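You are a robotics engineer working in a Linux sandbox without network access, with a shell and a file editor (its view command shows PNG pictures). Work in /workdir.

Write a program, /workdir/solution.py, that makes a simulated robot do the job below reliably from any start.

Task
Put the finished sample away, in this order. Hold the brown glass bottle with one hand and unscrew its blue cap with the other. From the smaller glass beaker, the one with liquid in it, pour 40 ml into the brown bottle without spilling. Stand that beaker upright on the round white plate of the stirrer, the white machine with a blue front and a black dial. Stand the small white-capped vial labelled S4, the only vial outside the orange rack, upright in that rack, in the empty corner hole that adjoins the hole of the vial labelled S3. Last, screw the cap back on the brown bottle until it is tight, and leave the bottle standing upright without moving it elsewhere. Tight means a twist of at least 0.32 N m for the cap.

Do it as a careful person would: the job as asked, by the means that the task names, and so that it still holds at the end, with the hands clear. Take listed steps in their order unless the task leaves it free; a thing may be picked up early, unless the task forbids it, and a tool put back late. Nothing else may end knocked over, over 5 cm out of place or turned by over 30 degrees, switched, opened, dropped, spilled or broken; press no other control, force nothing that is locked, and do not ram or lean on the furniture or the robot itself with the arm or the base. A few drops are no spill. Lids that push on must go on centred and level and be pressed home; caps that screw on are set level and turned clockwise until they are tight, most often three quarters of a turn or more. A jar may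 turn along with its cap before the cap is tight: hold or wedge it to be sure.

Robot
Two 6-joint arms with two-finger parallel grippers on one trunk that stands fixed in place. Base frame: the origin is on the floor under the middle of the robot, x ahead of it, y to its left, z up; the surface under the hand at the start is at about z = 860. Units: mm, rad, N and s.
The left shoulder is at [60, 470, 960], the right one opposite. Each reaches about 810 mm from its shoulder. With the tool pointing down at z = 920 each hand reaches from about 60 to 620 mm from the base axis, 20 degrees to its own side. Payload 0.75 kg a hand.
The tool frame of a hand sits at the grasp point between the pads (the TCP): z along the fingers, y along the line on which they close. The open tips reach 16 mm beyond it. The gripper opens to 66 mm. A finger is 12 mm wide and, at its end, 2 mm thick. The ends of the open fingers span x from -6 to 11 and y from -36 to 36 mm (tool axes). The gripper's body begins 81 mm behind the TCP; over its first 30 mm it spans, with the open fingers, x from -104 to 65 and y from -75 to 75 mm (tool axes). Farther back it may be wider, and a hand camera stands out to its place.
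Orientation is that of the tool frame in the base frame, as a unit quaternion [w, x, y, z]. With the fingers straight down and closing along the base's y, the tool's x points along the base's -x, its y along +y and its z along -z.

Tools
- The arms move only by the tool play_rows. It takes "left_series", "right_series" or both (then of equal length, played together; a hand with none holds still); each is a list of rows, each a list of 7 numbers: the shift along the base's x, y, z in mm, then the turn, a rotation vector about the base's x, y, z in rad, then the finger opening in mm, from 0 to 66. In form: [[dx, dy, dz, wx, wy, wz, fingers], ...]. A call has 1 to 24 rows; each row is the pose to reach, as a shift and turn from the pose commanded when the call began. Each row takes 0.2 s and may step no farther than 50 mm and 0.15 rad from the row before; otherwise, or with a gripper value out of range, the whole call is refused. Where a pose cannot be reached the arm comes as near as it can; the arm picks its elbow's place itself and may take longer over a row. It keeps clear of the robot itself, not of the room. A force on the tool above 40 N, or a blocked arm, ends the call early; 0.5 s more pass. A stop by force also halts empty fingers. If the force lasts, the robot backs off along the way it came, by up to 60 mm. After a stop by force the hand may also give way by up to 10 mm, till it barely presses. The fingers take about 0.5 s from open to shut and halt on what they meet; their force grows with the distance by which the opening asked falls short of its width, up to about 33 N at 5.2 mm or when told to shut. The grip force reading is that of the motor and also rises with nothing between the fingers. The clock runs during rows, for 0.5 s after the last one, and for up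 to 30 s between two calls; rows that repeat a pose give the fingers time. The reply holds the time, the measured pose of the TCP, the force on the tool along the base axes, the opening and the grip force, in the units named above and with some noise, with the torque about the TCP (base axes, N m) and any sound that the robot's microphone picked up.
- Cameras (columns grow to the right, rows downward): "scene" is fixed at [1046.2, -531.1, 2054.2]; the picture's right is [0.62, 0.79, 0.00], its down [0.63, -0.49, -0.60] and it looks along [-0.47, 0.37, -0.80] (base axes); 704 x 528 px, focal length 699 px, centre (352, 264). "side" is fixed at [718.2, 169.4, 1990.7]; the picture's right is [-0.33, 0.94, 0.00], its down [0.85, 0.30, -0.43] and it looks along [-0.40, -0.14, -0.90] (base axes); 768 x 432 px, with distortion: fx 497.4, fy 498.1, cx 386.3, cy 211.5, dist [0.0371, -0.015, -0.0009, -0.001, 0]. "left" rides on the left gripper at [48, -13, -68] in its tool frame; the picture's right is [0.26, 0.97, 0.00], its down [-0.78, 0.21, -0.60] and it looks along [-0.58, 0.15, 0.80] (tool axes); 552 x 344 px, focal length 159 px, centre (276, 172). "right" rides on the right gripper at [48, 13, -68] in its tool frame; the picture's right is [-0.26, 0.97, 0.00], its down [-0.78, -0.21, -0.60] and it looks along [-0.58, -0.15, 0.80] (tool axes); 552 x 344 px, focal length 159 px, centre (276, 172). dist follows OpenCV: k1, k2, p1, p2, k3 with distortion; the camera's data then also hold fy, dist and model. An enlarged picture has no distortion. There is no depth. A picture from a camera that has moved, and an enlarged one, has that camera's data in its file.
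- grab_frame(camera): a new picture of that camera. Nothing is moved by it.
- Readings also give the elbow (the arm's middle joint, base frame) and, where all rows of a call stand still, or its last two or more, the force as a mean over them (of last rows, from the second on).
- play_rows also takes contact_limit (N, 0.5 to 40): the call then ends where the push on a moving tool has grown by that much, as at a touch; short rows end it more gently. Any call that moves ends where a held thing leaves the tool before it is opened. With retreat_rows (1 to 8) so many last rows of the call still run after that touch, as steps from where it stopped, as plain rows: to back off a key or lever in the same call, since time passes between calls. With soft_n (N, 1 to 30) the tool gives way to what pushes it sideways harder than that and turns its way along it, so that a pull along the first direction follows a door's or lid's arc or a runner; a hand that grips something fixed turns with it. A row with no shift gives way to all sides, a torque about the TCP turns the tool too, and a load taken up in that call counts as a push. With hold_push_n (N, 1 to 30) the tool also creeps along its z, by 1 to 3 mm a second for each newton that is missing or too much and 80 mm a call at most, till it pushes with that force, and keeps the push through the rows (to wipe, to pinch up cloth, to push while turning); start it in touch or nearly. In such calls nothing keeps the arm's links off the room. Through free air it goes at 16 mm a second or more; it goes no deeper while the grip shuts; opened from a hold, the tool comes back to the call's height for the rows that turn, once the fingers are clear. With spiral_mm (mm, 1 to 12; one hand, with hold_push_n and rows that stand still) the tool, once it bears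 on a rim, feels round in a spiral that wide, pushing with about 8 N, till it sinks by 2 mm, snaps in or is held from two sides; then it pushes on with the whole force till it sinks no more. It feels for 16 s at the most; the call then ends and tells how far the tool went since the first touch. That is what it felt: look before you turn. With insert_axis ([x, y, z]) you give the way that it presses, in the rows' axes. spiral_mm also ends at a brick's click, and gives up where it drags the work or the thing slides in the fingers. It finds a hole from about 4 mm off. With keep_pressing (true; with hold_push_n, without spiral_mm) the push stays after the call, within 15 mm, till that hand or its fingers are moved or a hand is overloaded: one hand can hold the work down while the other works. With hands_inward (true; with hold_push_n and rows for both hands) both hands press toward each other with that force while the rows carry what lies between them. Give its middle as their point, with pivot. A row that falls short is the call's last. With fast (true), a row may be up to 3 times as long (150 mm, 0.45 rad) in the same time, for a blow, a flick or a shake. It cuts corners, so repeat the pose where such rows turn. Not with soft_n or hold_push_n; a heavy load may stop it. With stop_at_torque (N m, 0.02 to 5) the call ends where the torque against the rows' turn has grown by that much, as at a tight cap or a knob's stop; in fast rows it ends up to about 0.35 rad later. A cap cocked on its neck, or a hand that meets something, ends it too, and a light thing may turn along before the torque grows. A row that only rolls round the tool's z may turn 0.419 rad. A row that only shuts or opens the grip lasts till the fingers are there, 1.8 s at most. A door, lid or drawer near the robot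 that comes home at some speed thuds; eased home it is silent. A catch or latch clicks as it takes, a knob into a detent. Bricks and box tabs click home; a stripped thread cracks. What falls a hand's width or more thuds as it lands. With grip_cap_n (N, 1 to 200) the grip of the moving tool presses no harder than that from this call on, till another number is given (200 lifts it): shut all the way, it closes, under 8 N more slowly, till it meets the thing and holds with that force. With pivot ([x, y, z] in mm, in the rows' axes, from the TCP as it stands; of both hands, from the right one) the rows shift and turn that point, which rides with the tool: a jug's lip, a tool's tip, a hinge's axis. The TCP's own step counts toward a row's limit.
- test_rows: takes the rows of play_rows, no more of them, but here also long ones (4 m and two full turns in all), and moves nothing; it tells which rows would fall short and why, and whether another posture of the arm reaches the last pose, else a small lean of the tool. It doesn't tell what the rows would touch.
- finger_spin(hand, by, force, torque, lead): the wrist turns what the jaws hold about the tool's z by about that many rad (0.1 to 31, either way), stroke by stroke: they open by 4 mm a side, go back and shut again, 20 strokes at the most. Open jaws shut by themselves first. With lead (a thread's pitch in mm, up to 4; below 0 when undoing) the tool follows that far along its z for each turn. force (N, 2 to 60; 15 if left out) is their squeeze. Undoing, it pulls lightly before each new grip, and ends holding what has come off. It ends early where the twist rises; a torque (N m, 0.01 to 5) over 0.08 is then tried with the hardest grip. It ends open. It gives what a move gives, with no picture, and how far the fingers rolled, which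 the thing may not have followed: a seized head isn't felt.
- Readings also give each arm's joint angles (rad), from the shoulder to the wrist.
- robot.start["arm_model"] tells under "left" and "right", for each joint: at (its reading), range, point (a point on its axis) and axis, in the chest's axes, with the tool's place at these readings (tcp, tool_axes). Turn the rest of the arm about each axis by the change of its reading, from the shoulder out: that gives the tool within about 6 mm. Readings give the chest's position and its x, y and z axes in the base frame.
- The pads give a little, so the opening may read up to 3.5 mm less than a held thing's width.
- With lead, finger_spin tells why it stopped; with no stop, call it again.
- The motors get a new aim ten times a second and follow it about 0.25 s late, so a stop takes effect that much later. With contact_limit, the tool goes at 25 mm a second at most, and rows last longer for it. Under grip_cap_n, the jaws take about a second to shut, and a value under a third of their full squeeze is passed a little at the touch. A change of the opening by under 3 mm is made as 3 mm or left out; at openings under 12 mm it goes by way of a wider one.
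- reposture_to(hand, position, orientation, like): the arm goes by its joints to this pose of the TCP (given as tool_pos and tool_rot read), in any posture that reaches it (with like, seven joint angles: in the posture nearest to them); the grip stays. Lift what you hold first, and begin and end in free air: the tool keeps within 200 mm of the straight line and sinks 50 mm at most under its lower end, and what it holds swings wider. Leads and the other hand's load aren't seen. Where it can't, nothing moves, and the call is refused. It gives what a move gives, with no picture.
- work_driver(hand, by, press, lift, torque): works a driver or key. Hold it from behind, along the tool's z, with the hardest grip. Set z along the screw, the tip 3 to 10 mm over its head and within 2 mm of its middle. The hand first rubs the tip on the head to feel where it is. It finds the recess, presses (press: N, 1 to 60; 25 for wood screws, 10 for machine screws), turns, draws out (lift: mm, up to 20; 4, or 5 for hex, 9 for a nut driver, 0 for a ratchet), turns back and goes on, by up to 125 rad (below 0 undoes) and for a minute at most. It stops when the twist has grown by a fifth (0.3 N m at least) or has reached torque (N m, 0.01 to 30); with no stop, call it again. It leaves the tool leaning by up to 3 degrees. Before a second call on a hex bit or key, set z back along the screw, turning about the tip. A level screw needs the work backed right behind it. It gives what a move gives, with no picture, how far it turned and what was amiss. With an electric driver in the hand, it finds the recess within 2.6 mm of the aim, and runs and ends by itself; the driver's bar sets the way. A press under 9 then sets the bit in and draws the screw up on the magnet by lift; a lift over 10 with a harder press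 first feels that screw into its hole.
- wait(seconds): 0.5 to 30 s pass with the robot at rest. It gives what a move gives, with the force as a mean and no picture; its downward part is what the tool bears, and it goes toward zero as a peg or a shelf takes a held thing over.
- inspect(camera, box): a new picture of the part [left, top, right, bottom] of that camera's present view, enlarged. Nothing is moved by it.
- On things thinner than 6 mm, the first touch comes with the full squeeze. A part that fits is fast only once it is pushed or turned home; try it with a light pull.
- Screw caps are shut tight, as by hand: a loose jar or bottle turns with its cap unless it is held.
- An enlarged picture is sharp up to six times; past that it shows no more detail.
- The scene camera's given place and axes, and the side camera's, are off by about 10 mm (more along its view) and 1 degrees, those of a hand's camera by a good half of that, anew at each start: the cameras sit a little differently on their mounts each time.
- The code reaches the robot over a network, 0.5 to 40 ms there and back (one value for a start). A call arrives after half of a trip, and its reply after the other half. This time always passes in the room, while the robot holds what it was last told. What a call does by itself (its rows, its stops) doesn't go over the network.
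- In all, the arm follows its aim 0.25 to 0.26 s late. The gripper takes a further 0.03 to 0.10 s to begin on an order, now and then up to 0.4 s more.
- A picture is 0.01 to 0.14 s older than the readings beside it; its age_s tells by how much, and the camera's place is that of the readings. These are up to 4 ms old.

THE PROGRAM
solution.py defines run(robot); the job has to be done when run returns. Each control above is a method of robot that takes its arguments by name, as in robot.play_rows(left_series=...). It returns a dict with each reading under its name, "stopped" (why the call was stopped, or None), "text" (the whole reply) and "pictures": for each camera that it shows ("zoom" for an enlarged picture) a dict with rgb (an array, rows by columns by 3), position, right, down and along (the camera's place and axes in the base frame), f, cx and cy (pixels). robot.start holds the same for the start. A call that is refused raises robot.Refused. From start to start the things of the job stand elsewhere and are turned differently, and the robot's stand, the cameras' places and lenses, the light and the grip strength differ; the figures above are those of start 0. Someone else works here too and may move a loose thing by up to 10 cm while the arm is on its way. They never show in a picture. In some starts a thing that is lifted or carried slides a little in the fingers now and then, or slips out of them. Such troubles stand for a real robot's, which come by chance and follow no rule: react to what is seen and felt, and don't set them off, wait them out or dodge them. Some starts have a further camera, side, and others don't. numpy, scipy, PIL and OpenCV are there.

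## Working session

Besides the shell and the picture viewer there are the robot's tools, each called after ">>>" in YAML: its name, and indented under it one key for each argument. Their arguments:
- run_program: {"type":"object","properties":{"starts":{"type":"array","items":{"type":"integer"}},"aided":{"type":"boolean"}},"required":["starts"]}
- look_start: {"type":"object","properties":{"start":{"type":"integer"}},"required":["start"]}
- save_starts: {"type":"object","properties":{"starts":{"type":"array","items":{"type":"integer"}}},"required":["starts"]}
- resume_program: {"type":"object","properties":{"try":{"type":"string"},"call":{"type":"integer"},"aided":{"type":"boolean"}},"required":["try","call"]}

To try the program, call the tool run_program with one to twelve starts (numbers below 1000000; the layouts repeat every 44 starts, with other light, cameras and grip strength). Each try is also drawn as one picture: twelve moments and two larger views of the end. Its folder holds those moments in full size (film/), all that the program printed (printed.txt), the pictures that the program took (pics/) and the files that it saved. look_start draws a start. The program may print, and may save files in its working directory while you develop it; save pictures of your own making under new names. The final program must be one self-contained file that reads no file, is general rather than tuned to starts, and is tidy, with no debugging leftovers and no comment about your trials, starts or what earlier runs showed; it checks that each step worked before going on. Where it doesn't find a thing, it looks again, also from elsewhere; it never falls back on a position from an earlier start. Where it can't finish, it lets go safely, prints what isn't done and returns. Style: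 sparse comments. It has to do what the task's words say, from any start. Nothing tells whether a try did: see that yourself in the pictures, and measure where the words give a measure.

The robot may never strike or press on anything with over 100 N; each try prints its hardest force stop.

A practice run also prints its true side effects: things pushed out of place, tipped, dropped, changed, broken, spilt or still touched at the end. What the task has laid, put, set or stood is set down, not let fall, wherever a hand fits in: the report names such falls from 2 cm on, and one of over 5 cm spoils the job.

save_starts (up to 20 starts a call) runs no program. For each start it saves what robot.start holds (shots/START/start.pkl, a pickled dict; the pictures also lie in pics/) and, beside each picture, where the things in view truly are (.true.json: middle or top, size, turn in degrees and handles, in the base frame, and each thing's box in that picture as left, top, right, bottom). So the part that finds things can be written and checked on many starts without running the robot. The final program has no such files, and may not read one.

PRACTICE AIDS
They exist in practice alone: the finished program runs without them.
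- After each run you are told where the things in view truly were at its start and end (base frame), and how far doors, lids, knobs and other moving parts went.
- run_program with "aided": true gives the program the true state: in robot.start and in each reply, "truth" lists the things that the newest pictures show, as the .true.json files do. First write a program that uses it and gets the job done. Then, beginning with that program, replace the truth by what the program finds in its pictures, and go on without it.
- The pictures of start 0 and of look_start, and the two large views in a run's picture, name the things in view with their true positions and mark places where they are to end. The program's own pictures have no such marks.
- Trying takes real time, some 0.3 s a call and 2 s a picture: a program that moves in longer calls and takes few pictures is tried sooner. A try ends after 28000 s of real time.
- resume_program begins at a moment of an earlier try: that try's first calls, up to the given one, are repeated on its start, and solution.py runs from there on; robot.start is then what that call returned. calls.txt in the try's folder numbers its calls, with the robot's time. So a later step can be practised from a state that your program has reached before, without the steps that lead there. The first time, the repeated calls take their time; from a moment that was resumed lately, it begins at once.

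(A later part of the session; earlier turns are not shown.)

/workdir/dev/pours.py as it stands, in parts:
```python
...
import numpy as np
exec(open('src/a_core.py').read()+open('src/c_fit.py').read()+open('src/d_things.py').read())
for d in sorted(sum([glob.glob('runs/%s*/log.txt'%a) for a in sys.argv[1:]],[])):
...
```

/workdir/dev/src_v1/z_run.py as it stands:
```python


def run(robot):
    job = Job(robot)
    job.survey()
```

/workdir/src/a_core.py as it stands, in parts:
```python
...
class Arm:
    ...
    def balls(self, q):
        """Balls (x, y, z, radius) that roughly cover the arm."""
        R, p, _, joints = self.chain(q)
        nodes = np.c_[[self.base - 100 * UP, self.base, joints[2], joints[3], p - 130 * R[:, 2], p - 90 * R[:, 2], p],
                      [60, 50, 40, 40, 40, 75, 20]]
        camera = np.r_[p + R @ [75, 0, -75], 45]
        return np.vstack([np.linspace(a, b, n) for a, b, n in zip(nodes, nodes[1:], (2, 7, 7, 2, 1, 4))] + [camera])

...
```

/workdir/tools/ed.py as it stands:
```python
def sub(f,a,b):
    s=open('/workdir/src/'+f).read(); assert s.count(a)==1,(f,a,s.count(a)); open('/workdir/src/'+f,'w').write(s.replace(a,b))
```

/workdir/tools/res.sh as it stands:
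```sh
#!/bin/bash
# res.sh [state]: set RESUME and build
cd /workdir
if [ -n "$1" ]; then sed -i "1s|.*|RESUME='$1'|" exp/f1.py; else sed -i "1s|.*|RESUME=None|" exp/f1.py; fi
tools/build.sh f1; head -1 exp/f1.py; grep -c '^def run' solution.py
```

```bash
cd /workdir; cat src/f_job.py src/h_beaker.py src/z_run.py
```

```text
class Job:
    """The bench, the two hands and the ways of finding things that all steps share."""

    def __init__(self, robot):
        self.robot = robot
        self.things = Bottle(), Cap(), Beaker(), Vial(), Rack(), Plate(), LargeBeaker()
        self.bottle, self.cap, self.beaker, self.vial, self.rack, self.plate, self.large_beaker = self.things
        self.left, self.right = self.hands = [Hand(robot, side, self.things, self.mind_bottle) for side in ('left', 'right')]
        self.left.other, self.right.other = self.right, self.left
        self.bench = Bench(robot, self.hands)
        self.missed = None

    def mind_bottle(self):
        """The tall bottle is easily knocked over: see that nobody has moved it, as far as it shows beside the arms."""
        bottle, place = self.bottle, self.bottle.place
        if place is None or (self.missed is not None and apart(self.missed, place) < 6):
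            return
        view = self.bench.zoom(bottle.middle(), 170)

        def clear(points):
            behind = view.p + 1.3 * (place + points - view.p)
            return (points[:, 2] < 110) & ~self.left.hides(view.p, behind) & ~self.right.hides(view.p, behind)

        body = copy.copy(bottle.BODY[0])
        body.keep = clear
        if body.seek(view, lambda points: place + points, 1)[3] < 35:
            return
        seen, _, share = fit([view], [body], place, reaches=(8, 4, 2, 1.3))
        if share[0] > 0.25 and apart(seen, place) < 10:
            return
        found = copy.copy(bottle)
        if found.search(Plane(place[:2] - 140, place[:2] + 140), [view], self.others(bottle)) and found.confirm(view):
            if apart(found.place, place) < 10:
                return
            bottle.place = found.place
        self.missed = place
        raise Failed('the bottle is no longer where it was')

    def pictures(self, hand, stops):
        views = []
        for q in stops:
            if q is not None and hand.room([q]) > 25:
                hand.travel(q, speed=220)
                views.append(hand.look())
        return views

    def rest(self, hand):
        """Lift a hand and draw it back to its own side."""
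        hand.rise()
        heading = -0.15 * np.sign(hand.base[1])
        hand.go(facing(heading, 1.2), at(hand.base + 260 * level(heading), 290), speed=220)

    def survey(self):
        for hand in self.hands:
            hand.travel(self.bench.parking(hand), speed=220)
        self.bench.draw()
        taken = []
        for hand in (self.right, self.left):
            views = self.pictures(hand, self.bench.tour(hand))
            self.rest(hand)
            if not self.bench.calibrate(hand, views):
                raise Failed(f'the {hand.side} arm could not be calibrated')
            taken += [(hand, view) for view in views]
        views = [view.placed(*hand.eye(view.q)) for hand, view in taken] + [self.bench.overview]
        plane = Plane((240, -600), (880, 420))
        self.large_beaker.search(plane, views)
        for thing, hand in ((self.rack, self.left), (self.plate, self.right), (self.bottle, self.right),
                            (self.beaker, self.right), (self.vial, self.left)):
            if not thing.search(plane, views, self.others(thing)):
                self.search(hand, thing)
                self.rest(hand)

    def others(self, thing):
        return [other for other in self.things if other is not thing and other.place is not None]

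    def search(self, hand, thing):
        """Look for a thing from above: round its last place, then all over the bench."""
        hand.rise()
        if thing.place is not None:
            toward = bearing(thing.place - hand.base)
            spots = [at(thing.place - back * level(toward + swerve), 240) for back, swerve in ((170, -0.6), (90, 0), (170, 0.6))]
            views = self.pictures(hand, [hand.solve(facing(bearing(thing.place - p), 1.1), p) for p in spots])
            views.append(self.bench.zoom(thing.middle(), 170))
            if thing.search(Plane(thing.place[:2] - 200, thing.place[:2] + 200), views, self.others(thing)):
                return
        views = self.pictures(hand, self.bench.tour(hand))
        self.rest(hand)
        if not thing.search(Plane((240, -600), (880, 420)), views + [self.bench.mosaic()], self.others(thing)):
            raise Failed(f'the {thing.name} is not to be found')

    @staticmethod
    def viewpoint(hand, thing, height=200):
        """A pose from which a hand looks down at a thing from before it."""
        toward = bearing(thing.place - hand.base)
        options = [(back / 100, [(facing(toward, 0.9), at(thing.place - back * level(toward), height))]) for back in range(70, 300, 20)]
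        return hand.best(options)[0][0]

    def inspect(self, hand, thing, plan):
        """Measure a thing from the viewpoints of a plan; if it is not there, find it and plan anew."""
        for _ in range(3):
            viewpoints, *rest = plan()
            views = []
            for R, p in viewpoints:
                hand.go(R, p)
                views.append(hand.look(thing.middle(), thing.size()))
                if not thing.confirm(views[-1]):
                    break
            else:
                return views, *rest
            self.search(hand, thing)
        raise Failed(f'the {thing.name} does not show clearly')

    def look_at(self, hand, thing):
        self.inspect(hand, thing, lambda: ([self.viewpoint(hand, thing)],))

    def verify(self, hand, thing, foot, within):
        """Make sure that a thing stands at this foot; if it is not seen there, look for it on the bench."""
        height = foot[2] - BENCH
        thing.place = at(thing.place, height)

        def seen(look):
            return thing.confirm(look(thing.middle(), thing.size() + 20), height) and apart(thing.place, foot) < within

        there = seen(hand.look)
        if not there:
            hand.rise()
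            hand.go(*self.viewpoint(hand, thing, height + 150))
            there = seen(hand.look)
        self.rest(hand)
        if not there and not seen(self.bench.zoom):
            self.search(hand, thing)
            raise Failed(f'the {thing.name} is not in its place')

    def set_aside(self, hand):
        """Stand the load where it was taken from the bench, or else on a free spot near the front."""
        thing, (heading, home) = hand.load, hand.home
        spots = [(0.0, heading, home)] if home[2] < BENCH + 10 else []
        for x in self.rack.place[0] - np.array([230, 200, 170]):
            for y in np.sign(hand.base[1]) * np.arange(160, 560, 30):
                spot = at((x, y), 0)
                nearest = min(other.gap(spot[None]) for other in self.others(thing))
                # The beaker is grasped from the side, which takes room before it.
                if thing is self.beaker:
                    cramped = 340 - apart(spot, hand.base)
                else:
                    cramped = 120 - apart(spot, self.beaker.place - 110 * level(bearing(self.beaker.place - hand.base)))
                cost = 3 + max(0, 130 - nearest) / 20 + max(0, cramped) / 20 + apart(spot, home) / 500
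                spots.append((cost, heading + bearing(spot - hand.base) - bearing(home - hand.base), spot))
        poses, heading, spot = hand.best([(cost, [hand.carrying(rot_z(a), p + h * UP) for h in (50, 10)], a, p) for cost, a, p in spots])
        hand.go(*poses[0], speed=140)
        hand.put(heading, spot)
        hand.rise(110)

    def withdraw(self):
        """Set down what is carried, let go and draw both hands back; tells whether that went well."""
        clear = True
        for hand in sorted(self.hands, key=lambda hand: hand.push.any()):
            try:
                if hand.load:
                    hand.rise(hand.pose()[1][2] - BENCH + 32)
                    self.set_aside(hand)
                elif hand.grip == 0 and hand.width > 10:
                    hand.let_go(hand.width + 11)
                self.rest(hand)
                hand.fingers(OPEN, rest=0)
            except (Failed, self.robot.Refused) as trouble:
                print(f'While withdrawing: {trouble}.')
                clear = False
        return clear


class Pouring:
    """The right hand pours, reads the beaker's level on the bench and tops up what is missing."""

    WANTED, GRIP, PITCH, SLIDE = 40.0, 38.0, np.radians(35), 13.0

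    def __init__(self, job):
        self.job, self.hand, self.beaker, self.bottle = job, job.right, job.beaker, job.bottle
        self.full = self.spout = self.missed = None

    def viewpoints(self, heading):
        place = at(self.beaker.place, 0)
        return [(facing(heading, 1.45), place + 125 * UP + 10 * level(heading)),
                (facing(heading, 1.0), place + 112 * UP - 48 * level(heading))]

    def grasp_way(self, heading, place):
        R = facing(heading, self.PITCH)
        return [(R, place + self.GRIP * UP - back * level(heading) + up * UP) for back, up in ((60, 35), (45, 12), (20, 4), (0, 0))]

    def plan_look(self):
        toward = bearing(self.beaker.place - self.hand.base)
        return self.hand.best([(abs(swerve), self.viewpoints(toward + swerve)) for swerve in np.arange(-1.2, 1.3, 0.2)], width=OPEN)

    def measure(self):
        """How much is in the beaker, by two pictures from the hand and one from the scene camera."""
        self.hand.fingers(OPEN, rest=0)
        views, = self.job.inspect(self.hand, self.beaker, self.plan_look)
        place, amounts = self.beaker.place, []
        for view in [self.job.bench.zoom(self.beaker.middle(), 55)] + views:
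            if self.beaker.confirm(view):
                amounts.append(self.beaker.content(view))
                if view is views[0]:
                    self.spout = self.beaker.spout(view)
        self.beaker.place = place
        amounts = [amount for amount in amounts if amount is not None]
        if not amounts:
            raise Failed('the level in the beaker does not show')
        return float(np.median(amounts))

    def pouring(self, side, direction, tilt, up=0.0):
        """Axes and foot of the beaker when it pours over the rim at this side of the hand, into this direction."""
        axes = turn(tilt * np.cross(UP, level(direction))) @ rot_z(direction - side)
        lip = at(self.bottle.place, Bottle.MOUTH + 7 + min(25, 11 / np.tan(max(tilt, 0.1))) + up) - 6 * level(direction)
        return axes, lip - axes @ (Beaker.RIM * level(side) + Beaker.HEIGHT * UP)

    def plan_pour(self):
        """Heading of the grasp, side of the rim to pour over (clear of the spout) and direction to pour in."""
        hand, place = self.hand, self.beaker.place
        toward, onward = bearing(place - hand.base), bearing(self.bottle.place - hand.base)
        seat = facing(0, self.PITCH)
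        plans = []
        for side in np.arange(-1.0, 1.1, 0.25):
            ways = []
            for direction in onward + side + np.arange(-1.2, 1.3, 0.15):
                tipped = [self.pouring(side, direction, *way) for way in ((0.5, 50), (0.6, 0), (0.9, 0), (1.2, 0), (1.47, 0))]
                ways.append((0.5 * abs(direction - side - onward) + 0.8 * abs(side),
                             [(axes @ seat, foot + self.GRIP * axes[:, 2]) for axes, foot in tipped], direction))
            grasps = [(abs(swerve), self.grasp_way(toward + swerve, place), toward + swerve) for swerve in np.arange(-0.9, 1.0, 0.15)
                      if abs(wrap(toward + swerve + side - self.spout)) > 0.8]
            try:
                first, _, heading = hand.cheapest(grasps, [self.beaker], OPEN)
                second, _, direction = hand.cheapest(ways, [self.beaker], 52)
            except Failed:
                continue
            plans.append((first + second, heading, side, direction))
        if not plans:
            raise Failed('there is no room to pour')
        return min(plans)[1:]

    def lift(self, heading):
        """Grasp the beaker and lift it a little."""
        hand, beaker = self.hand, self.beaker
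        way = self.grasp_way(heading, beaker.place)
        hand.go(*way[0], speed=120)
        if not beaker.confirm(hand.look(beaker.middle(), beaker.size())):
            raise Failed('the beaker is no longer where it was')
        way = self.grasp_way(heading, beaker.place)
        hand.reach(*way[1])
        hand.settle(*way[1], across=2.0, height=3.0, tries=3)
        hand.reach(*way[3], speed=45)
        hand.settle(*way[3], across=1.2, height=2.0)
        hand.shut(beaker.name, 48, 56)
        hand.take(beaker, heading, self.GRIP)
        hand.reach(*hand.carrying(rot_z(heading), beaker.place + 40 * UP))
        hand.review(self.SLIDE)

    def back_off(self, heading):
        R, p = self.hand.pose()
        self.hand.reach(R, p - 48 * level(heading) + 24 * UP)
        self.hand.reach(R, p - 65 * level(heading) + 60 * UP, speed=100)

    def check_bottle(self):
        """The bottle has to show where it was measured. Less of it will do if it has proved to be hidden there."""
        bottle = self.bottle
        shown = 0.12 if self.missed is not None and apart(self.missed, bottle.place) < 4 else 0.0
        for look in (self.hand.look, self.job.bench.zoom):
            place, _, share = fit([look(bottle.middle(), bottle.size())], bottle.BODY, bottle.place, reaches=(8, 4, 2, 1.3))
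            if apart(place, bottle.place) < 7:
                shown += max(0, share[0] - 0.12)
            if shown > 0.2:
                return
        self.missed = bottle.place
        raise Failed('the bottle is not seen under the beaker')

    def tip(self, side, direction, start, end):
        """Tilt the beaker over the bottle's mouth and back, a little less far if it has slid."""
        hand, tilt, slid = self.hand, start, None

        def pose(tilt, up=0.0):
            return hand.carrying(*self.pouring(side, direction, tilt, up))

        hand.go(*pose(0.5, 50), speed=140)
        hand.review(self.SLIDE)
        self.check_bottle()
        try:
            hand.along([pose(0.5 + s * (start - 0.5), 50 - 50 * s) for s in hand.eased(9)])
            for _ in range(3):
                before, slid = slid, hand.review(self.SLIDE)
                if slid == before:
                    break
                lip = hand.seat[1] + hand.seat[0] @ (Beaker.RIM * level(side) + Beaker.HEIGHT * UP)
                hand.line(*pose(start), speed=25)
                hand.settle(*pose(start), across=1.5, height=2.0, point=lip, tries=4)
            tilt = end - (0.017 if slid else 0)
            # One go without a halt, so that it does not dribble, and slow at the end, so that it does not gush.
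            ahead = np.r_[0, np.cumsum(np.clip(0.003 * np.arange(60) - 0.022, 0.008, 0.025))]
            hand.along([pose(a) for a in tilt - ahead[::-1] if a > start], rest=2)
            hand.call('wait', seconds=5)
        finally:
            hand.along([pose(tilt + s * (0.5 - tilt), 20 * s ** 2) for s in hand.eased(10)])

    def pour(self):
        hand = self.hand
        self.job.look_at(hand, self.bottle)
        for further in (0, 0, 1, 2, 3, 4):
            content = self.measure()
            self.full = content if self.full is None else self.full
            missing = self.WANTED - (self.full - content)
            if missing < (2.0 if further > 1 else 1.5):
                return print(f'Poured {self.full - content:.1f} ml.')
            # A long stream draws more after it than the tilt alone would give.
            end = Beaker.tilt_for(content - missing) - 0.0052 * np.sqrt(missing) + 0.004 + 0.009 * further
            heading, side, direction = self.plan_pour()
            self.lift(heading)
            self.tip(side, direction, Beaker.tilt_for(content) - 0.11, end)
            home = hand.home[1]
            hand.go(*hand.carrying(rot_z(heading), home + 40 * UP), speed=140)
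            hand.put(heading, home)
            self.back_off(heading)
        raise Failed('the amount is not right yet')

    def carry_to_plate(self):
        hand, job, plate = self.hand, self.job, self.job.plate
        job.look_at(hand, plate)
        job.inspect(hand, self.beaker, self.plan_look)
        home = self.beaker.place
        toward = bearing(home - hand.base)
        _, heading = hand.best([(abs(swerve), self.grasp_way(toward + swerve, home), toward + swerve)
                                for swerve in np.arange(-0.9, 1.0, 0.15)], [self.beaker], OPEN)
        self.lift(heading)
        hand.reach(*hand.carrying(rot_z(heading), home + 135 * UP), speed=100)
        heading, foot = bearing(plate.place - hand.base), plate.place + Plate.TOP * UP
        axes = rot_z(heading)
        hand.go(*hand.carrying(axes, foot + 65 * UP - 170 * level(heading)), speed=140)
        hand.review(self.SLIDE)
        hand.reach(*hand.carrying(axes, foot + 45 * UP - 30 * level(heading)), speed=90)
        hand.put(heading, foot)
        self.back_off(heading)
        hand.reach(facing(heading, 0.9), hand.pose()[1] - 30 * level(heading) + 30 * UP, speed=100)

    def stand(self):
        plate = self.job.plate
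        if apart(self.beaker.place, plate.place) > 60:
            self.carry_to_plate()
        self.job.verify(self.hand, self.beaker, plate.place + Plate.TOP * UP, 35)


def attempt(job, name, step, tries=7):
    """Do a step, starting it anew after a trouble; tells whether it is done."""
    for again in range(tries):
        try:
            if again and job.bottle.place is not None:
                job.look_at(job.right, job.bottle)
                job.rest(job.right)
            step()
            return True
        except Exception as trouble:
            print(f'Trouble in {name}: {trouble}.')
            if not any(job.withdraw() for _ in range(3)):
                break
    return False


def run(robot):
    job = Job(robot)
    caps, pouring, racking = CapWork(job), Pouring(job), Racking(job)
    steps = [('finding the things', job.survey), ('opening the bottle', caps.open), ('pouring 40 ml', pouring.pour),
             ('standing the beaker on the stirrer', pouring.stand), ('standing vial S4 in the rack', racking.stow),
             ('closing the bottle', caps.close)]
    for k, (name, step) in enumerate(steps):
        if not attempt(job, name, step):
            print('Not done: ' + ', '.join(name for name, _ in steps[k:]) + '.')
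            return
    print('All done.')
```

```bash
cd /workdir; cat src/g_bottle.py src/i_vial.py
```

```text
class CapWork:
    """One hand holds the bottle by its shoulder, the other works the cap."""

    HOLD, GRIP, HOVER, LOOSELY = 102.0, 143.0, 144.0, 56.0

    def __init__(self, job):
        self.job, self.bottle, self.cap = job, job.bottle, job.cap
        self.holder = self.turner = self.pitch = self.ends = self.offset = None
        self.screwed = 0.0

    def strokes(self, hand):
        """The steepest pitch of a hand that allows long strokes, and the headings at their ends."""
        top = at(self.bottle.place, self.GRIP)
        toward = bearing(top - hand.base)
        for pitch in np.pi / 2 - np.array([0.0, 0.2, 0.35, 0.5, 0.62, 0.75]):
            longest, run = [], []
            for heading in toward + (np.arange(-2.9, 2.95, 0.1) if pitch > 1.5 else np.arange(-1.0, 1.05, 0.05)):
                q = hand.solve(facing(heading, pitch), top)
                free = q is not None and hand.stretch(q) < 580 and hand.room([q], [self.bottle], self.LOOSELY) > 2
                run = run + [heading] if free else []
                longest = max(longest, run, key=len)
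            if longest and longest[-1] - longest[0] > 1.05:
                middle, half = (longest[0] + longest[-1]) / 2, min((longest[-1] - longest[0]) / 2, 1.35)
                q = hand.solve(facing(middle, pitch), top + 32 * UP)
                if q is not None and hand.stretch(q) < 586:
                    return pitch, (middle - half, middle + half)
        raise Failed('the cap is out of reach')

    def picks(self, hand, pitch):
        """Ways for a hand to take the cap from the bench, with their costs."""
        place = self.cap.place
        for swerve in np.arange(-2.8, 2.9, 0.2) if pitch > 1.5 else np.arange(-0.8, 0.9, 0.2):
            heading = bearing(place - hand.base) + swerve
            yield abs(swerve) / 2, [(facing(heading, pitch), at(place, h)) for h in (75, 45, 22)], heading

    def plan(self, holder):
        """Cost, first pose, and the other hand's strokes of the best way for this hand to reach round the bottle."""
        place, ways = self.bottle.place, []
        for swerve in np.arange(-0.9, 0.95, 0.15):
            for pitch in (0.0, 0.15, 0.3, 0.4):
                R = facing(bearing(place - holder.base) + swerve, pitch)
                poses = [(R, at(place, self.HOLD + 3) - s * R[:, 2]) for s in (75, 50, 25, 4)]
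                ways.append((0.7 * abs(swerve) + 2 * pitch + holder.cost(poses, [self.bottle], OPEN), poses))
        best = np.inf, None, None
        for cost, poses in sorted(ways, key=lambda way: way[0])[:20]:
            if cost >= best[0]:
                break
            try:
                turner = holder.other.beside(holder.solve(*poses[-1]), 57)
                pitch, ends = self.strokes(turner)
                if self.cap.place is not None:
                    turner.best(self.picks(turner, pitch), [self.cap], OPEN)
            except Failed:
                continue
            cost += 3 * (np.pi / 2 - pitch) + 0.7 * (2.7 - ends[1] + ends[0])
            if cost < best[0]:
                best = cost, poses[0], (pitch, ends)
        return best

    def plan_hold(self):
        _, pose, strokes = self.plan(self.holder)
        if pose is None:
            raise Failed('the hands cannot both reach the bottle')
        return [pose], pose[0], *strokes

    def hold(self):
        for hand in self.job.hands:
            self.job.rest(hand)
        hand = self.holder = min(self.job.hands, key=lambda hand: self.plan(hand)[0])
        self.turner = hand.other
        hand.fingers(OPEN, rest=0)
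        self.job.look_at(hand, self.bottle)
        from_above = self.bottle.place
        _, R, self.pitch, self.ends = self.job.inspect(hand, self.bottle, self.plan_hold)
        # Close up the bottle's foot is out of view, so its distance is better known from above.
        ahead = level(bearing(R[:, 2]))
        beyond = ahead @ (self.bottle.place - from_above)
        if abs(beyond) < 20:
            self.bottle.place = self.bottle.place - (beyond - np.clip(beyond, -2, 3)) * ahead
        p = at(self.bottle.place, self.HOLD) - 4 * R[:, 2]
        hand.settle(R, p + 3 * UP - 66 * R[:, 2], across=2.0, tries=3)
        hand.reach(R, p + 3 * UP, speed=45)
        hand.settle(R, p, across=1.0, height=1.5, tries=4)
        self.mark(self.bottle.place)
        self.clasp(57)

    def clasp(self, least):
        """Have the holding hand low on the bottle's shoulder, which the opening tells, and bearing down."""
        hand, axis = self.holder, self.axis(0)
        for _ in range(4):
            if hand.grip == 0 and hand.width <= least:
                R, p = hand.pose()
                p -= (60 - hand.width) / 1.3 * UP
                hand.let_go()
                hand.settle(R, p, across=1.0, height=1.5, tries=4)
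            if hand.grip:
                hand.play([hand.q - 0.4 * hand.PLAY * np.sign(hand.jacobian(hand.q)[2])] * 2)
                hand.shut(self.bottle.name, 44, 65)
                self.mark(axis)
            if hand.width > least:
                return None if hand.push.any() else hand.press(12)
        raise Failed('the hand gets no hold on the bottle')

    def mark(self, place):
        self.offset = place - self.holder.pose()[1]

    def axis(self, height):
        """A point on the bottle's axis, which goes along with the holding hand."""
        return at(self.holder.pose()[1] + self.offset, height)

    def release(self):
        hand = self.holder
        self.bottle.place = self.axis(0)
        hand.let_go()
        R, p = hand.pose()
        hand.reach(R, p + 14 * UP, speed=40)
        hand.reach(R, p - 70 * R[:, 2] + 18 * UP)
        self.job.rest(hand)

    def stroke(self, by, **options):
        """Turn the hand about the cap's axis, anticlockwise from above, as far as it reaches."""
        hand = self.turner
        R, p = hand.pose()
        axis = R @ facing(0, self.pitch)[2]
        rows = int(np.ceil(abs(by) / (0.13 if self.pitch > 1.5 else 0.07)))
        poses = [(turn(s * by * axis) @ R, p) for s in np.arange(1, rows + 1) / rows]
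        while poses and hand.solve(*poses[-1]) is None:
            poses.pop()
        return hand.along(poses, **options)

    def heading(self):
        """Where in its stroke the turning hand is."""
        middle = np.mean(self.ends)
        return middle + wrap(bearing(self.turner.pose()[0][:, 1]) - np.pi / 2 - middle)

    def regain(self, heading):
        """Open the turning hand and bring it round the cap to this heading."""
        hand = self.turner
        if hand.grip != self.LOOSELY:
            hand.let_go(self.LOOSELY)
        for slack in (0.1, 0.2, 0.3):
            if abs(heading - self.heading()) < slack:
                return
            self.stroke(heading - self.heading())
        raise Failed('the hand does not get round the cap')

    def grip(self, heading):
        """Take the cap anew at this heading."""
        self.regain(heading)
        self.turner.settle(facing(heading, self.pitch), self.axis(self.GRIP), across=0.9, height=1.5, tries=4)
        self.turner.shut(self.cap.name, 42, 49)
        self.clasp(53)

    def come_down(self):
        """Put the turning hand's open fingers round the cap on the bottle."""
        hand, R = self.turner, facing(np.mean(self.ends), self.pitch)
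        hand.fingers(self.LOOSELY, rest=0)
        hand.go(R, self.axis(self.GRIP + 32))
        if not self.bottle.confirm(hand.look(self.bottle.middle(), self.bottle.size())):
            raise Failed('the cap does not show from above')
        self.mark(self.bottle.place)
        hand.settle(R, self.axis(self.GRIP + 22), across=1.5, height=4, tries=3)
        hand.reach(R, self.axis(self.GRIP), speed=35)

    def span(self):
        """How far the turning hand is above the holding one."""
        return self.turner.pose()[1][2] - self.holder.pose()[1][2]

    def comes_off(self, span):
        """Pull lightly on the cap, which was gripped at this span; tells whether it follows."""
        hand = self.turner
        R, p = hand.pose()
        pull = 9 + 5 * hand.give()
        if self.span() < span + 8:
            hand.line(R, p + pull * UP, speed=25, rest=1)
        if self.span() > span + 8 and hand.width > 42:
            return True
        hand.line(R, hand.pose()[1] - 0.6 * pull * UP, speed=25)
        return False

    def unscrew(self):
        """Turn the cap till it follows a light pull, lift it off and stand it aside."""
        hand, turned = self.turner, 0.0
        while turned < 18:
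            self.grip(self.ends[0])
            start, span = self.heading(), self.span()
            self.stroke(self.ends[1] - start)
            turned += max(self.heading() - start, 0.5)
            if (turned > 7.3 or self.span() > span + 5) and self.comes_off(span):
                break
        else:
            raise Failed('the cap does not come off')
        self.bottle.wear_cap(False)
        middle, heading = np.mean(self.ends), self.heading()
        hand.take(self.cap, heading, 15, hand.pose()[1] - (self.GRIP - Cap.LOOSE) * UP)
        hand.reach(*hand.carrying(rot_z(heading), self.axis(self.HOVER + 2)), speed=35)
        self.stroke(middle - heading)
        hand.home = middle, self.axis(Cap.LOOSE)
        self.job.set_aside(hand)

    def capped(self):
        """See that the bottle stands, and whether it wears its cap."""
        self.job.look_at(self.job.right, self.bottle)
        if self.bottle.capped:
            self.cap.place = None
        elif self.cap.place is None:
            self.job.search(self.job.right, self.cap)
        return self.bottle.capped

    def open(self):
        if self.bottle.capped:
            self.hold()
            self.come_down()
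            self.unscrew()
            self.job.rest(self.turner)
            self.release()
        if self.capped():
            raise Failed('the cap is still on the bottle')

    def plan_pick(self):
        poses, heading = self.turner.best(self.picks(self.turner, self.pitch), [self.cap], OPEN)
        return poses[:1], heading

    def pick_cap(self):
        hand = self.turner
        hand.fingers(OPEN, rest=0)
        _, heading = self.job.inspect(hand, self.cap, self.plan_pick)
        R, p = facing(heading, self.pitch), self.cap.place + 22 * UP
        hand.reach(R, p, speed=40)
        hand.settle(R, p, across=1.0, height=1.3)
        hand.shut(self.cap.name, 42, 49)
        self.cap.confirm(hand.look(self.cap.middle(), 35))
        hand.take(self.cap, heading, 15)
        hand.reach(R, p + 40 * UP)
        hand.review(10)

    def sight_cap(self, height):
        """Foot and tilt of the cap, whose foot is at this height, as the holding hand sees it."""
        view = self.holder.look(self.axis(138), 45)
        foot, tilt = Cap.from_below(view, self.axis(height))
        return brought_to(height, view, foot, 23.5), tilt

    def centre(self, axes):
        """Bring the cap over the neck as the holding hand's camera sees them; gives its foot."""
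        hand, foot = self.turner, self.axis(self.HOVER)
        hand.review(12)
        for _ in range(5):
            hand.hover(axes, foot, across=0.6)
            miss = self.axis(0) - at(self.sight_cap(hand.carried()[1][2] - BENCH)[0], 0)
            foot = at(hand.carried()[1] + miss, self.HOVER)
            if norm(miss) < 0.8:
                break
        return foot

    def refit(self):
        """Set the cap level on the neck."""
        hand, axes = self.turner, rot_z(np.mean(self.ends))
        self.pick_cap()
        self.mark(Bottle.from_below(self.holder.look(self.axis(125), 35), self.axis(0)))
        hand.go(*hand.carrying(axes, self.axis(self.HOVER + 10)))
        for _ in range(4):
            foot = at(self.centre(axes), Cap.LOOSE - 8)
            # Sticking joints can pass for the rim, but seldom twice.
            sunk = any(hand.ease(axes, foot) < 16 for _ in range(2)) or hand.feel_in()
            foot = hand.carried()[1]
            if sunk and foot[2] < BENCH + Cap.LOOSE + 8 and apart(foot, self.axis(0)) < 9:
                self.mark(foot)
                hand.let_go(self.LOOSELY)
                self.cap.place, self.screwed = None, 0.0
                return self.bottle.wear_cap(True)
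            hand.reach(*hand.carrying(axes, at(foot, self.HOVER + 4)), speed=25)
            self.clasp(53)
        raise Failed('the cap does not go over the neck')

    def twist(self):
        """The torque on the cap, from the part of the reading that the last joint gives."""
        hand = self.turner
        return abs(hand.pose()[0][:, 2] @ hand.reply[hand.side + '_ft_torque']) / np.sin(self.pitch)

    def firm(self):
        """Turn on in small steps; tells whether the twist gets well past what tight and the joint's friction come to."""
        twists = []
        self.clasp(50)
        while len(twists) < 12 and self.heading() > self.ends[0] - 0.1:
            self.stroke(-0.06)
            twists.append(self.twist())
            if self.turner.width > 42 and (twists[-1] > 0.75 or sum(twist > 0.6 for twist in twists) > 3):
                return True
        return False

    def tighten(self):
        limit = self.screwed + 14
        while self.screwed < limit:
            self.grip(self.ends[1])
            start = self.heading()
            tight = self.stroke(self.ends[0] - start, stop_at_torque=0.3) and self.firm()
            self.screwed += max(start - self.heading(), 0.7)
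            if tight:
                return
        raise Failed('the cap does not get tight')

    def close(self):
        job = self.job
        if not self.capped():
            job.look_at(min(job.hands, key=lambda hand: apart(hand.base, self.cap.place)), self.cap)
        self.hold()
        if self.bottle.capped:
            self.come_down()
        else:
            self.refit()
        self.tighten()
        self.regain(np.mean(self.ends))
        if self.screwed < 3.5 or self.sight_cap(Cap.SEATED)[1] > 0.12:
            self.unscrew()
            raise Failed('the cap sat askew')
        job.rest(self.turner)
        self.release()
        if not self.capped():
            raise Failed('the cap is not on the bottle')
        job.rest(job.right)


class Racking:
    """The left hand, camera on top, stands the vial in the rack."""

    GRIP, SLIDE = 58.0, 3.0

    def __init__(self, job):
        self.job, self.hand, self.vial, self.rack = job, job.left, job.vial, job.rack
        self.hole = self.pitch = None

    def plan_read(self):
        hand, rack = self.hand, self.rack
        ahead = bearing(rack.axes[:, 0])
        return hand.best([(abs(swerve + 0.3) + (back - 90) / 100, [(facing(ahead + swerve, 1.0), at(rack.place - back * level(ahead + swerve), 135))])
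                          for swerve in np.arange(-0.7, 0.3, 0.2) for back in (90, 120, 150)])

    def choose_hole(self):
        """The back corner behind the front corner's vial that reads S3."""
        (view,), = self.job.inspect(self.hand, self.rack, self.plan_read)
        view = self.hand.look(self.rack.place + self.rack.axes @ [-21, 0, 40], 50)
        leads = {}
        for y in (-42, 42):
            one, _, three = label_scores(view, self.rack.hole((-21, y)) - Rack.FLOOR * UP)
            leads[y] = three - one
        if abs(leads[42] - leads[-42]) < 0.1:
            raise Failed('the labels in the rack cannot be read')
        self.hole = 21, max(leads, key=leads.get)

    def tool(self, heading, pitch, foot):
        return facing(heading, pitch, np.pi), foot + self.GRIP * UP - 7 * level(heading)

    def plan_insert(self):
        hand, foot = self.hand, self.rack.hole(self.hole)
        toward = bearing(foot - hand.base)
        options = [(3 * (0.9 - pitch) + abs(swerve - 0.2), [self.tool(toward + swerve, pitch, foot + h * UP) for h in (72, 30)], toward + swerve, pitch)
                   for pitch in np.arange(0.5, 0.91, 0.1) for swerve in (-0.3, -0.2, 0.2, 0.3)]
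        poses, heading, pitch = hand.best(options, width=30)
        return poses[:1], heading, pitch

    def plan_pick(self):
        hand, foot = self.hand, at(self.vial.place, 0)
        toward = bearing(foot - hand.base)
        options = [(abs(swerve - 0.2), [self.tool(toward + swerve, self.pitch, foot + h * UP - b * level(toward + swerve)) for h, b in ((45, 20), (25, 10), (0, 0))],
                    toward + swerve) for swerve in np.r_[-1.2:-0.15:0.15, 0.2:1.3:0.15]]
        poses, heading = hand.best(options, [self.vial], 46)
        return poses[:1], heading

    def pick(self):
        hand = self.hand
        hand.rise()
        hand.fingers(46, rest=0)
        _, heading = self.job.inspect(hand, self.vial, self.plan_pick)
        R, p = self.tool(heading, self.pitch, self.vial.place)
        hand.reach(R, p, speed=40)
        hand.settle(R, p, across=1.0, height=1.5)
        hand.shut(self.vial.name, 25, 32)
        self.vial.confirm(hand.look(self.vial.place + 60 * UP, 25))
        hand.take(self.vial, heading, 54)
        hand.reach(R, p + 30 * UP)
        hand.review(self.SLIDE)

    def insert(self, inward):
        """Lower the vial into its hole, trying a little nearer and farther if it meets the rack's top."""
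        hand, axes, foot = self.hand, rot_z(inward), self.rack.hole(self.hole)
        hand.go(*hand.carrying(axes, foot + 72 * UP))
        hand.hover(axes, foot + 66 * UP, across=2.0, height=4, tries=3)
        hand.review(self.SLIDE)
        hand.reach(*hand.carrying(axes, foot + 30 * UP), speed=30)
        self.rack.confirm(hand.look(self.rack.middle(), 90))
        for shift in (0, 2.5, -2.5):
            foot = self.rack.hole(self.hole) + shift * level(inward)
            hand.review(self.SLIDE)
            hand.hover(axes, foot + 28 * UP, across=0.7)
            if hand.ease(axes, foot - 5 * UP) < 15:
                hand.let_go(37)
                R, p = hand.pose()
                return hand.reach(R, p + 35 * UP - 10 * level(inward), speed=40)
            hand.reach(*hand.carrying(axes, foot + 34 * UP), speed=25)
        hand.reach(*hand.carrying(axes, foot + 60 * UP), speed=30)
        raise Failed('the vial does not go into its hole')

    def stow(self):
        if self.hole is None:
            self.choose_hole()
        if self.rack.gap(self.vial.place[None]) > 0:
            _, inward, self.pitch = self.job.inspect(self.hand, self.rack, self.plan_insert)
            self.pick()
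            self.insert(inward)
        foot = self.rack.hole(self.hole)
        self.vial.place = foot
        self.job.verify(self.hand, self.vial, foot, 6)
```

```bash
cd /workdir; PYTHONPATH=tools python3 - <<'E'
from ed import sub
sub('a_core.py', "camera = np.r_[p + R @ [75, 0, -75], 45]", "camera = np.r_[p + R @ [85, 0, -72], 55]")
E
grep -n "certain" src/*.py; tools/res.sh; cat exp/f1.py; cat dev/inst.py | head -120
```

```text
src/d_things.py:13:    likely, certain = 0.45, 0.4
src/d_things.py:42:        if share[0] < self.certain or abs(place[2] - BENCH - height) > 10:
src/d_things.py:50:        return (turned, seen) if share[0] > 0.8 * self.certain else (axes, foot)
src/d_things.py:132:    likely, certain = 0.38, 0.35
src/d_things.py:210:    likely, certain = 0.65, 0.6
src/d_things.py:229:    likely, certain = 0.3, 0.25
RESUME=None
1
RESUME=None
AT=None
def run(robot):
    r=G['r']=Log(robot); G['keep']=True
    if RESUME: k0,(job,caps,pouring,racking)=restore(r,RESUME)
    else: k0=0; job=Job(r); caps,pouring,racking=CapWork(job),Pouring(job),Racking(job)
    if RESUME and AT:
        r.n=AT; job.right.call('wait',seconds=0.5)
        for h in job.hands: h.aim=h.q
        job.withdraw()
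    def survey():
        job.survey(); say(*[fmt(t.name,t.place) for t in job.things])
    steps=[survey,caps.open,pouring.pour,pouring.stand,racking.stow,caps.close]
    for k,step in list(enumerate(steps))[k0:]:
        say('=====',k,step.__name__)
        for again in range(6):
            try:
                if again and job.bottle.place is not None: job.look_at(job.right,job.bottle); job.rest(job.right)
                step(); break
            except Exception as e:
                say(traceback.format_exc()); print('FAIL',step.__name__,r.n,repr(e))
                if not isinstance(e,Failed): return
                if not any(job.withdraw() for _ in range(3)): return
        else: return
        light(job); save(r,'s%d'%(k+1),(k+1,(job,caps,pouring,racking)))
    print('DONE',G.get('ml'),G.get('tw'),G.get('screwed'))


import inspect as _insp, traceback
G={}
def drawfit(v,edges,p,R=np.eye(3),reach=1.5,scale=1.0):
    im=cv2.resize(v.rgb,None,fx=scale,fy=scale,interpolation=cv2.INTER_CUBIC).copy(); place=lambda c:p+c@R.T
    def dots(uv,col,r):
        for q in uv*scale-.5:
            if abs(q).max()<5000: cv2.circle(im,(int(q[0]*16),int(q[1]*16)),r,col,-1,cv2.LINE_AA,4)
    for e in edges:
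        dots(v.project(place(e.points(lambda c:v.project(place(c))))),(255,0,0),12)
        dots(e.seek(v,place,reach)[1],(0,255,0),12)
    return im
def say(*a):
    r=G['r']; print('[%d t%.0f]'%(r.n,r.last.get('t',0)),*a,flush=True,file=G.setdefault('f',None) or G.update(f=open('log.txt','a')) or G['f'])
def who(k=2,n=2): return '<'.join(f.function for f in _insp.stack()[k:k+n])
TN={'Bottle':('lab bottle',68),'Cap':('cap',13),'Beaker':('small beaker',36),'Vial':('sample vial',28),'Plate':('stirrer plate',70)}
def true_of(name):
    t=G['r'].truth.get(name)
    if name=='sample vial': t=G['r'].vial
    return None if t is None else np.array(t.get('centre',t.get('top')),float)
_fit=fit
def fit(views,edges,p,R=np.eye(3),*a,**k):
    out=_fit(views,edges,p,R,*a,**k)
    fr=_insp.stack()[1]; me=fr.frame.f_locals.get('self'); w=who(2,3); cl=type(me).__name__
    if cl=='NoneType': cl='Cap'
    if cl=='Job': cl='Bottle'; w='mind n%d'%edges[0].seek(views[0],lambda c:p+c,1)[3]
    if cl=='CapWork': cl='Cap' if edges[0].signal is blueness else 'Bottle'
    if cl=='Pouring': cl='Bottle'
    if cl=='Racking': cl='Vial'
    e=''
    if cl in TN and 'follow' not in w and true_of(TN[cl][0]) is not None: e='err %s'%(out[0]+out[1][:,2]*TN[cl][1]-true_of(TN[cl][0]))
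    say('fit',cl,w,'sh',' '.join('%.2f'%s for s in out[2]),out[0]-[0,0,BENCH],'moved',out[0]-p,'tilt%.1f'%np.degrees(np.arccos(min(1,out[1][2,2]))),e)
    if w[:4]=='mind' and out[2][0]>.5: return out
    G['k']=G.get('k',0)+1; name='f%03d_%d_%s'%(G['r'].n,G['k'],cl)
    cv2.imwrite(name+'.jpg',drawfit(views[-1],edges,out[0],out[1])[...,::-1])
    if G.get('keep'):
        v=copy.copy(views[-1]); v.signals={}; v.fit=(p,R,out); keep(name,v)
    return out
_play=Arm.play
def _p(self,aims,grip=None,**o):
    s=_play(self,aims,grip,**o)
    if s or extra(self.reply)[1:] or G.get('verbose'): say(self.side,who(3,4),'stop:',s,*ft(self),'w%.1f'%self.width,self.pose()[1]-[0,0,BENCH],extra(self.reply))
    return s
Arm.play=_p
def watch(cls,name,after):
    f=getattr(cls,name)
    def g(self,*a,**k):
        out=f(self,*a,**k); m=after(self,out,*a); m and say(cls.__name__+'.'+name,m); return out
    setattr(cls,name,g)
def fmt(*a): return ' '.join('%.2f'%x if isinstance(x,(float,np.floating)) else str(x) for x in a)
def light(job):
    for v in [job.bench.given,job.bench.overview]+[s[1] for s in job.bench.sightings]: v.signals.clear()
    for s in job.bench.sightings: s[1].rgb=s[1].rgb[:1,:1].copy()
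_travel=Hand.travel
def travel(s,goal,*a,**k):
    if goal is not None:
        h,t=s.room([s.q]),s.room([goal])
        if min(h,t)<6: say('TIGHT',s.side,who(2,3),'%.1f %.1f'%(h,t))
    return _travel(s,goal,*a,**k)
Hand.travel=travel
watch(Hand,'shut',lambda s,o,*a:fmt(s.side,a[0],s.width,s.pose()[1]-[0,0,BENCH]))
watch(Hand,'ease',lambda s,o,*a:fmt(who(3,1),o,*ft(s),s.carried()[1]-[0,0,BENCH]))
watch(CapWork,'stroke',lambda s,o,*a:fmt(a[0],s.heading(),*ft(s.turner),'tw',s.twist(),s.turner.pose()[1]-[0,0,BENCH],'hw',s.holder.width,(o or '')[:60]) if s.turner.grip==0 else None)
watch(CapWork,'hold',lambda s,o,*a:fmt(s.holder.side,s.pitch,*s.ends,'w',s.holder.width))
watch(CapWork,'tighten',lambda s,o,*a:G.update(tw=round(s.twist(),2),screwed=round(s.screwed,1)) or fmt(s.screwed,s.twist()))
watch(Beaker,'content',lambda s,o,*a:fmt(o))
watch(Pouring,'plan_pour',lambda s,o,*a:fmt(*o,'spout',s.spout))
watch(Pouring,'tip',lambda s,o,*a:fmt(*np.degrees(a[2:]),G.get('tilt',0.)))
watch(Pouring,'measure',lambda s,o,*a:G.setdefault('ml',[]).append(round(o,1)) or fmt(o))
watch(Racking,'choose_hole',lambda s,o,*a:fmt(s.hole,s.rack.hole(s.hole)))
watch(Bench,'calibrate',lambda s,o,*a:fmt(sum(x[0] is a[0] for x in s.sightings)))
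watch(Job,'search',lambda s,o,*a:print('searched',a[1].name,G['r'].n) or fmt(a[1].name,a[1].place))
watch(Bottle,'confirm',lambda s,o,*a:fmt(o,s.capped,'blue',np.median(a[0].sample(a[0].signal(blueness),a[0].project(s.place+ring(8,130,12))[None]))))
watch(Hand,'call',lambda s,o,*a:a[0]=='wait' and s.load and s.carried()[0][2,2]<.7 and G.update(tilt=np.degrees(np.arccos(s.carried()[0][2,2]))) or None)
_review=Hand.review
def review(s,limit=np.inf):
    old=s.seat; look=s.look; box=[]
    s.look=lambda *a:box.append(look(*a)) or box[-1]
    try: return _review(s,limit)
    finally:
        del s.look
        cl=type(s.load).__name__; ax,foot=s.carried(); t=G['r'].truth.get(TN[cl][0]); e=''
        if cl=='Vial': t=G['r'].vial
        if t: e=fmt('err',foot+ax[:,2]*TN[cl][1]-t['centre'],'tilt',np.degrees(np.arccos(min(1,ax[2,2]))),t.get('tilt'))
        say('review',cl,who(2,2),'same' if s.seat[1] is old[1] else fmt('NEW turn',np.degrees(turn_of(s.seat[0]@s.first_seat[0].T)),'foot',s.seat[1]-s.first_seat[1]),e)
        if cl=='Beaker':
            v=box[0]; v.signals={}; v.tool=s.pose(); v.seat=old; v.truth=t; name='f%03d_r_Beaker'%G['r'].n; keep(name,v)
            cv2.imwrite(name+'.jpg',drawfit(v,s.load.edges,foot,ax)[...,::-1])
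Hand.review=review
```

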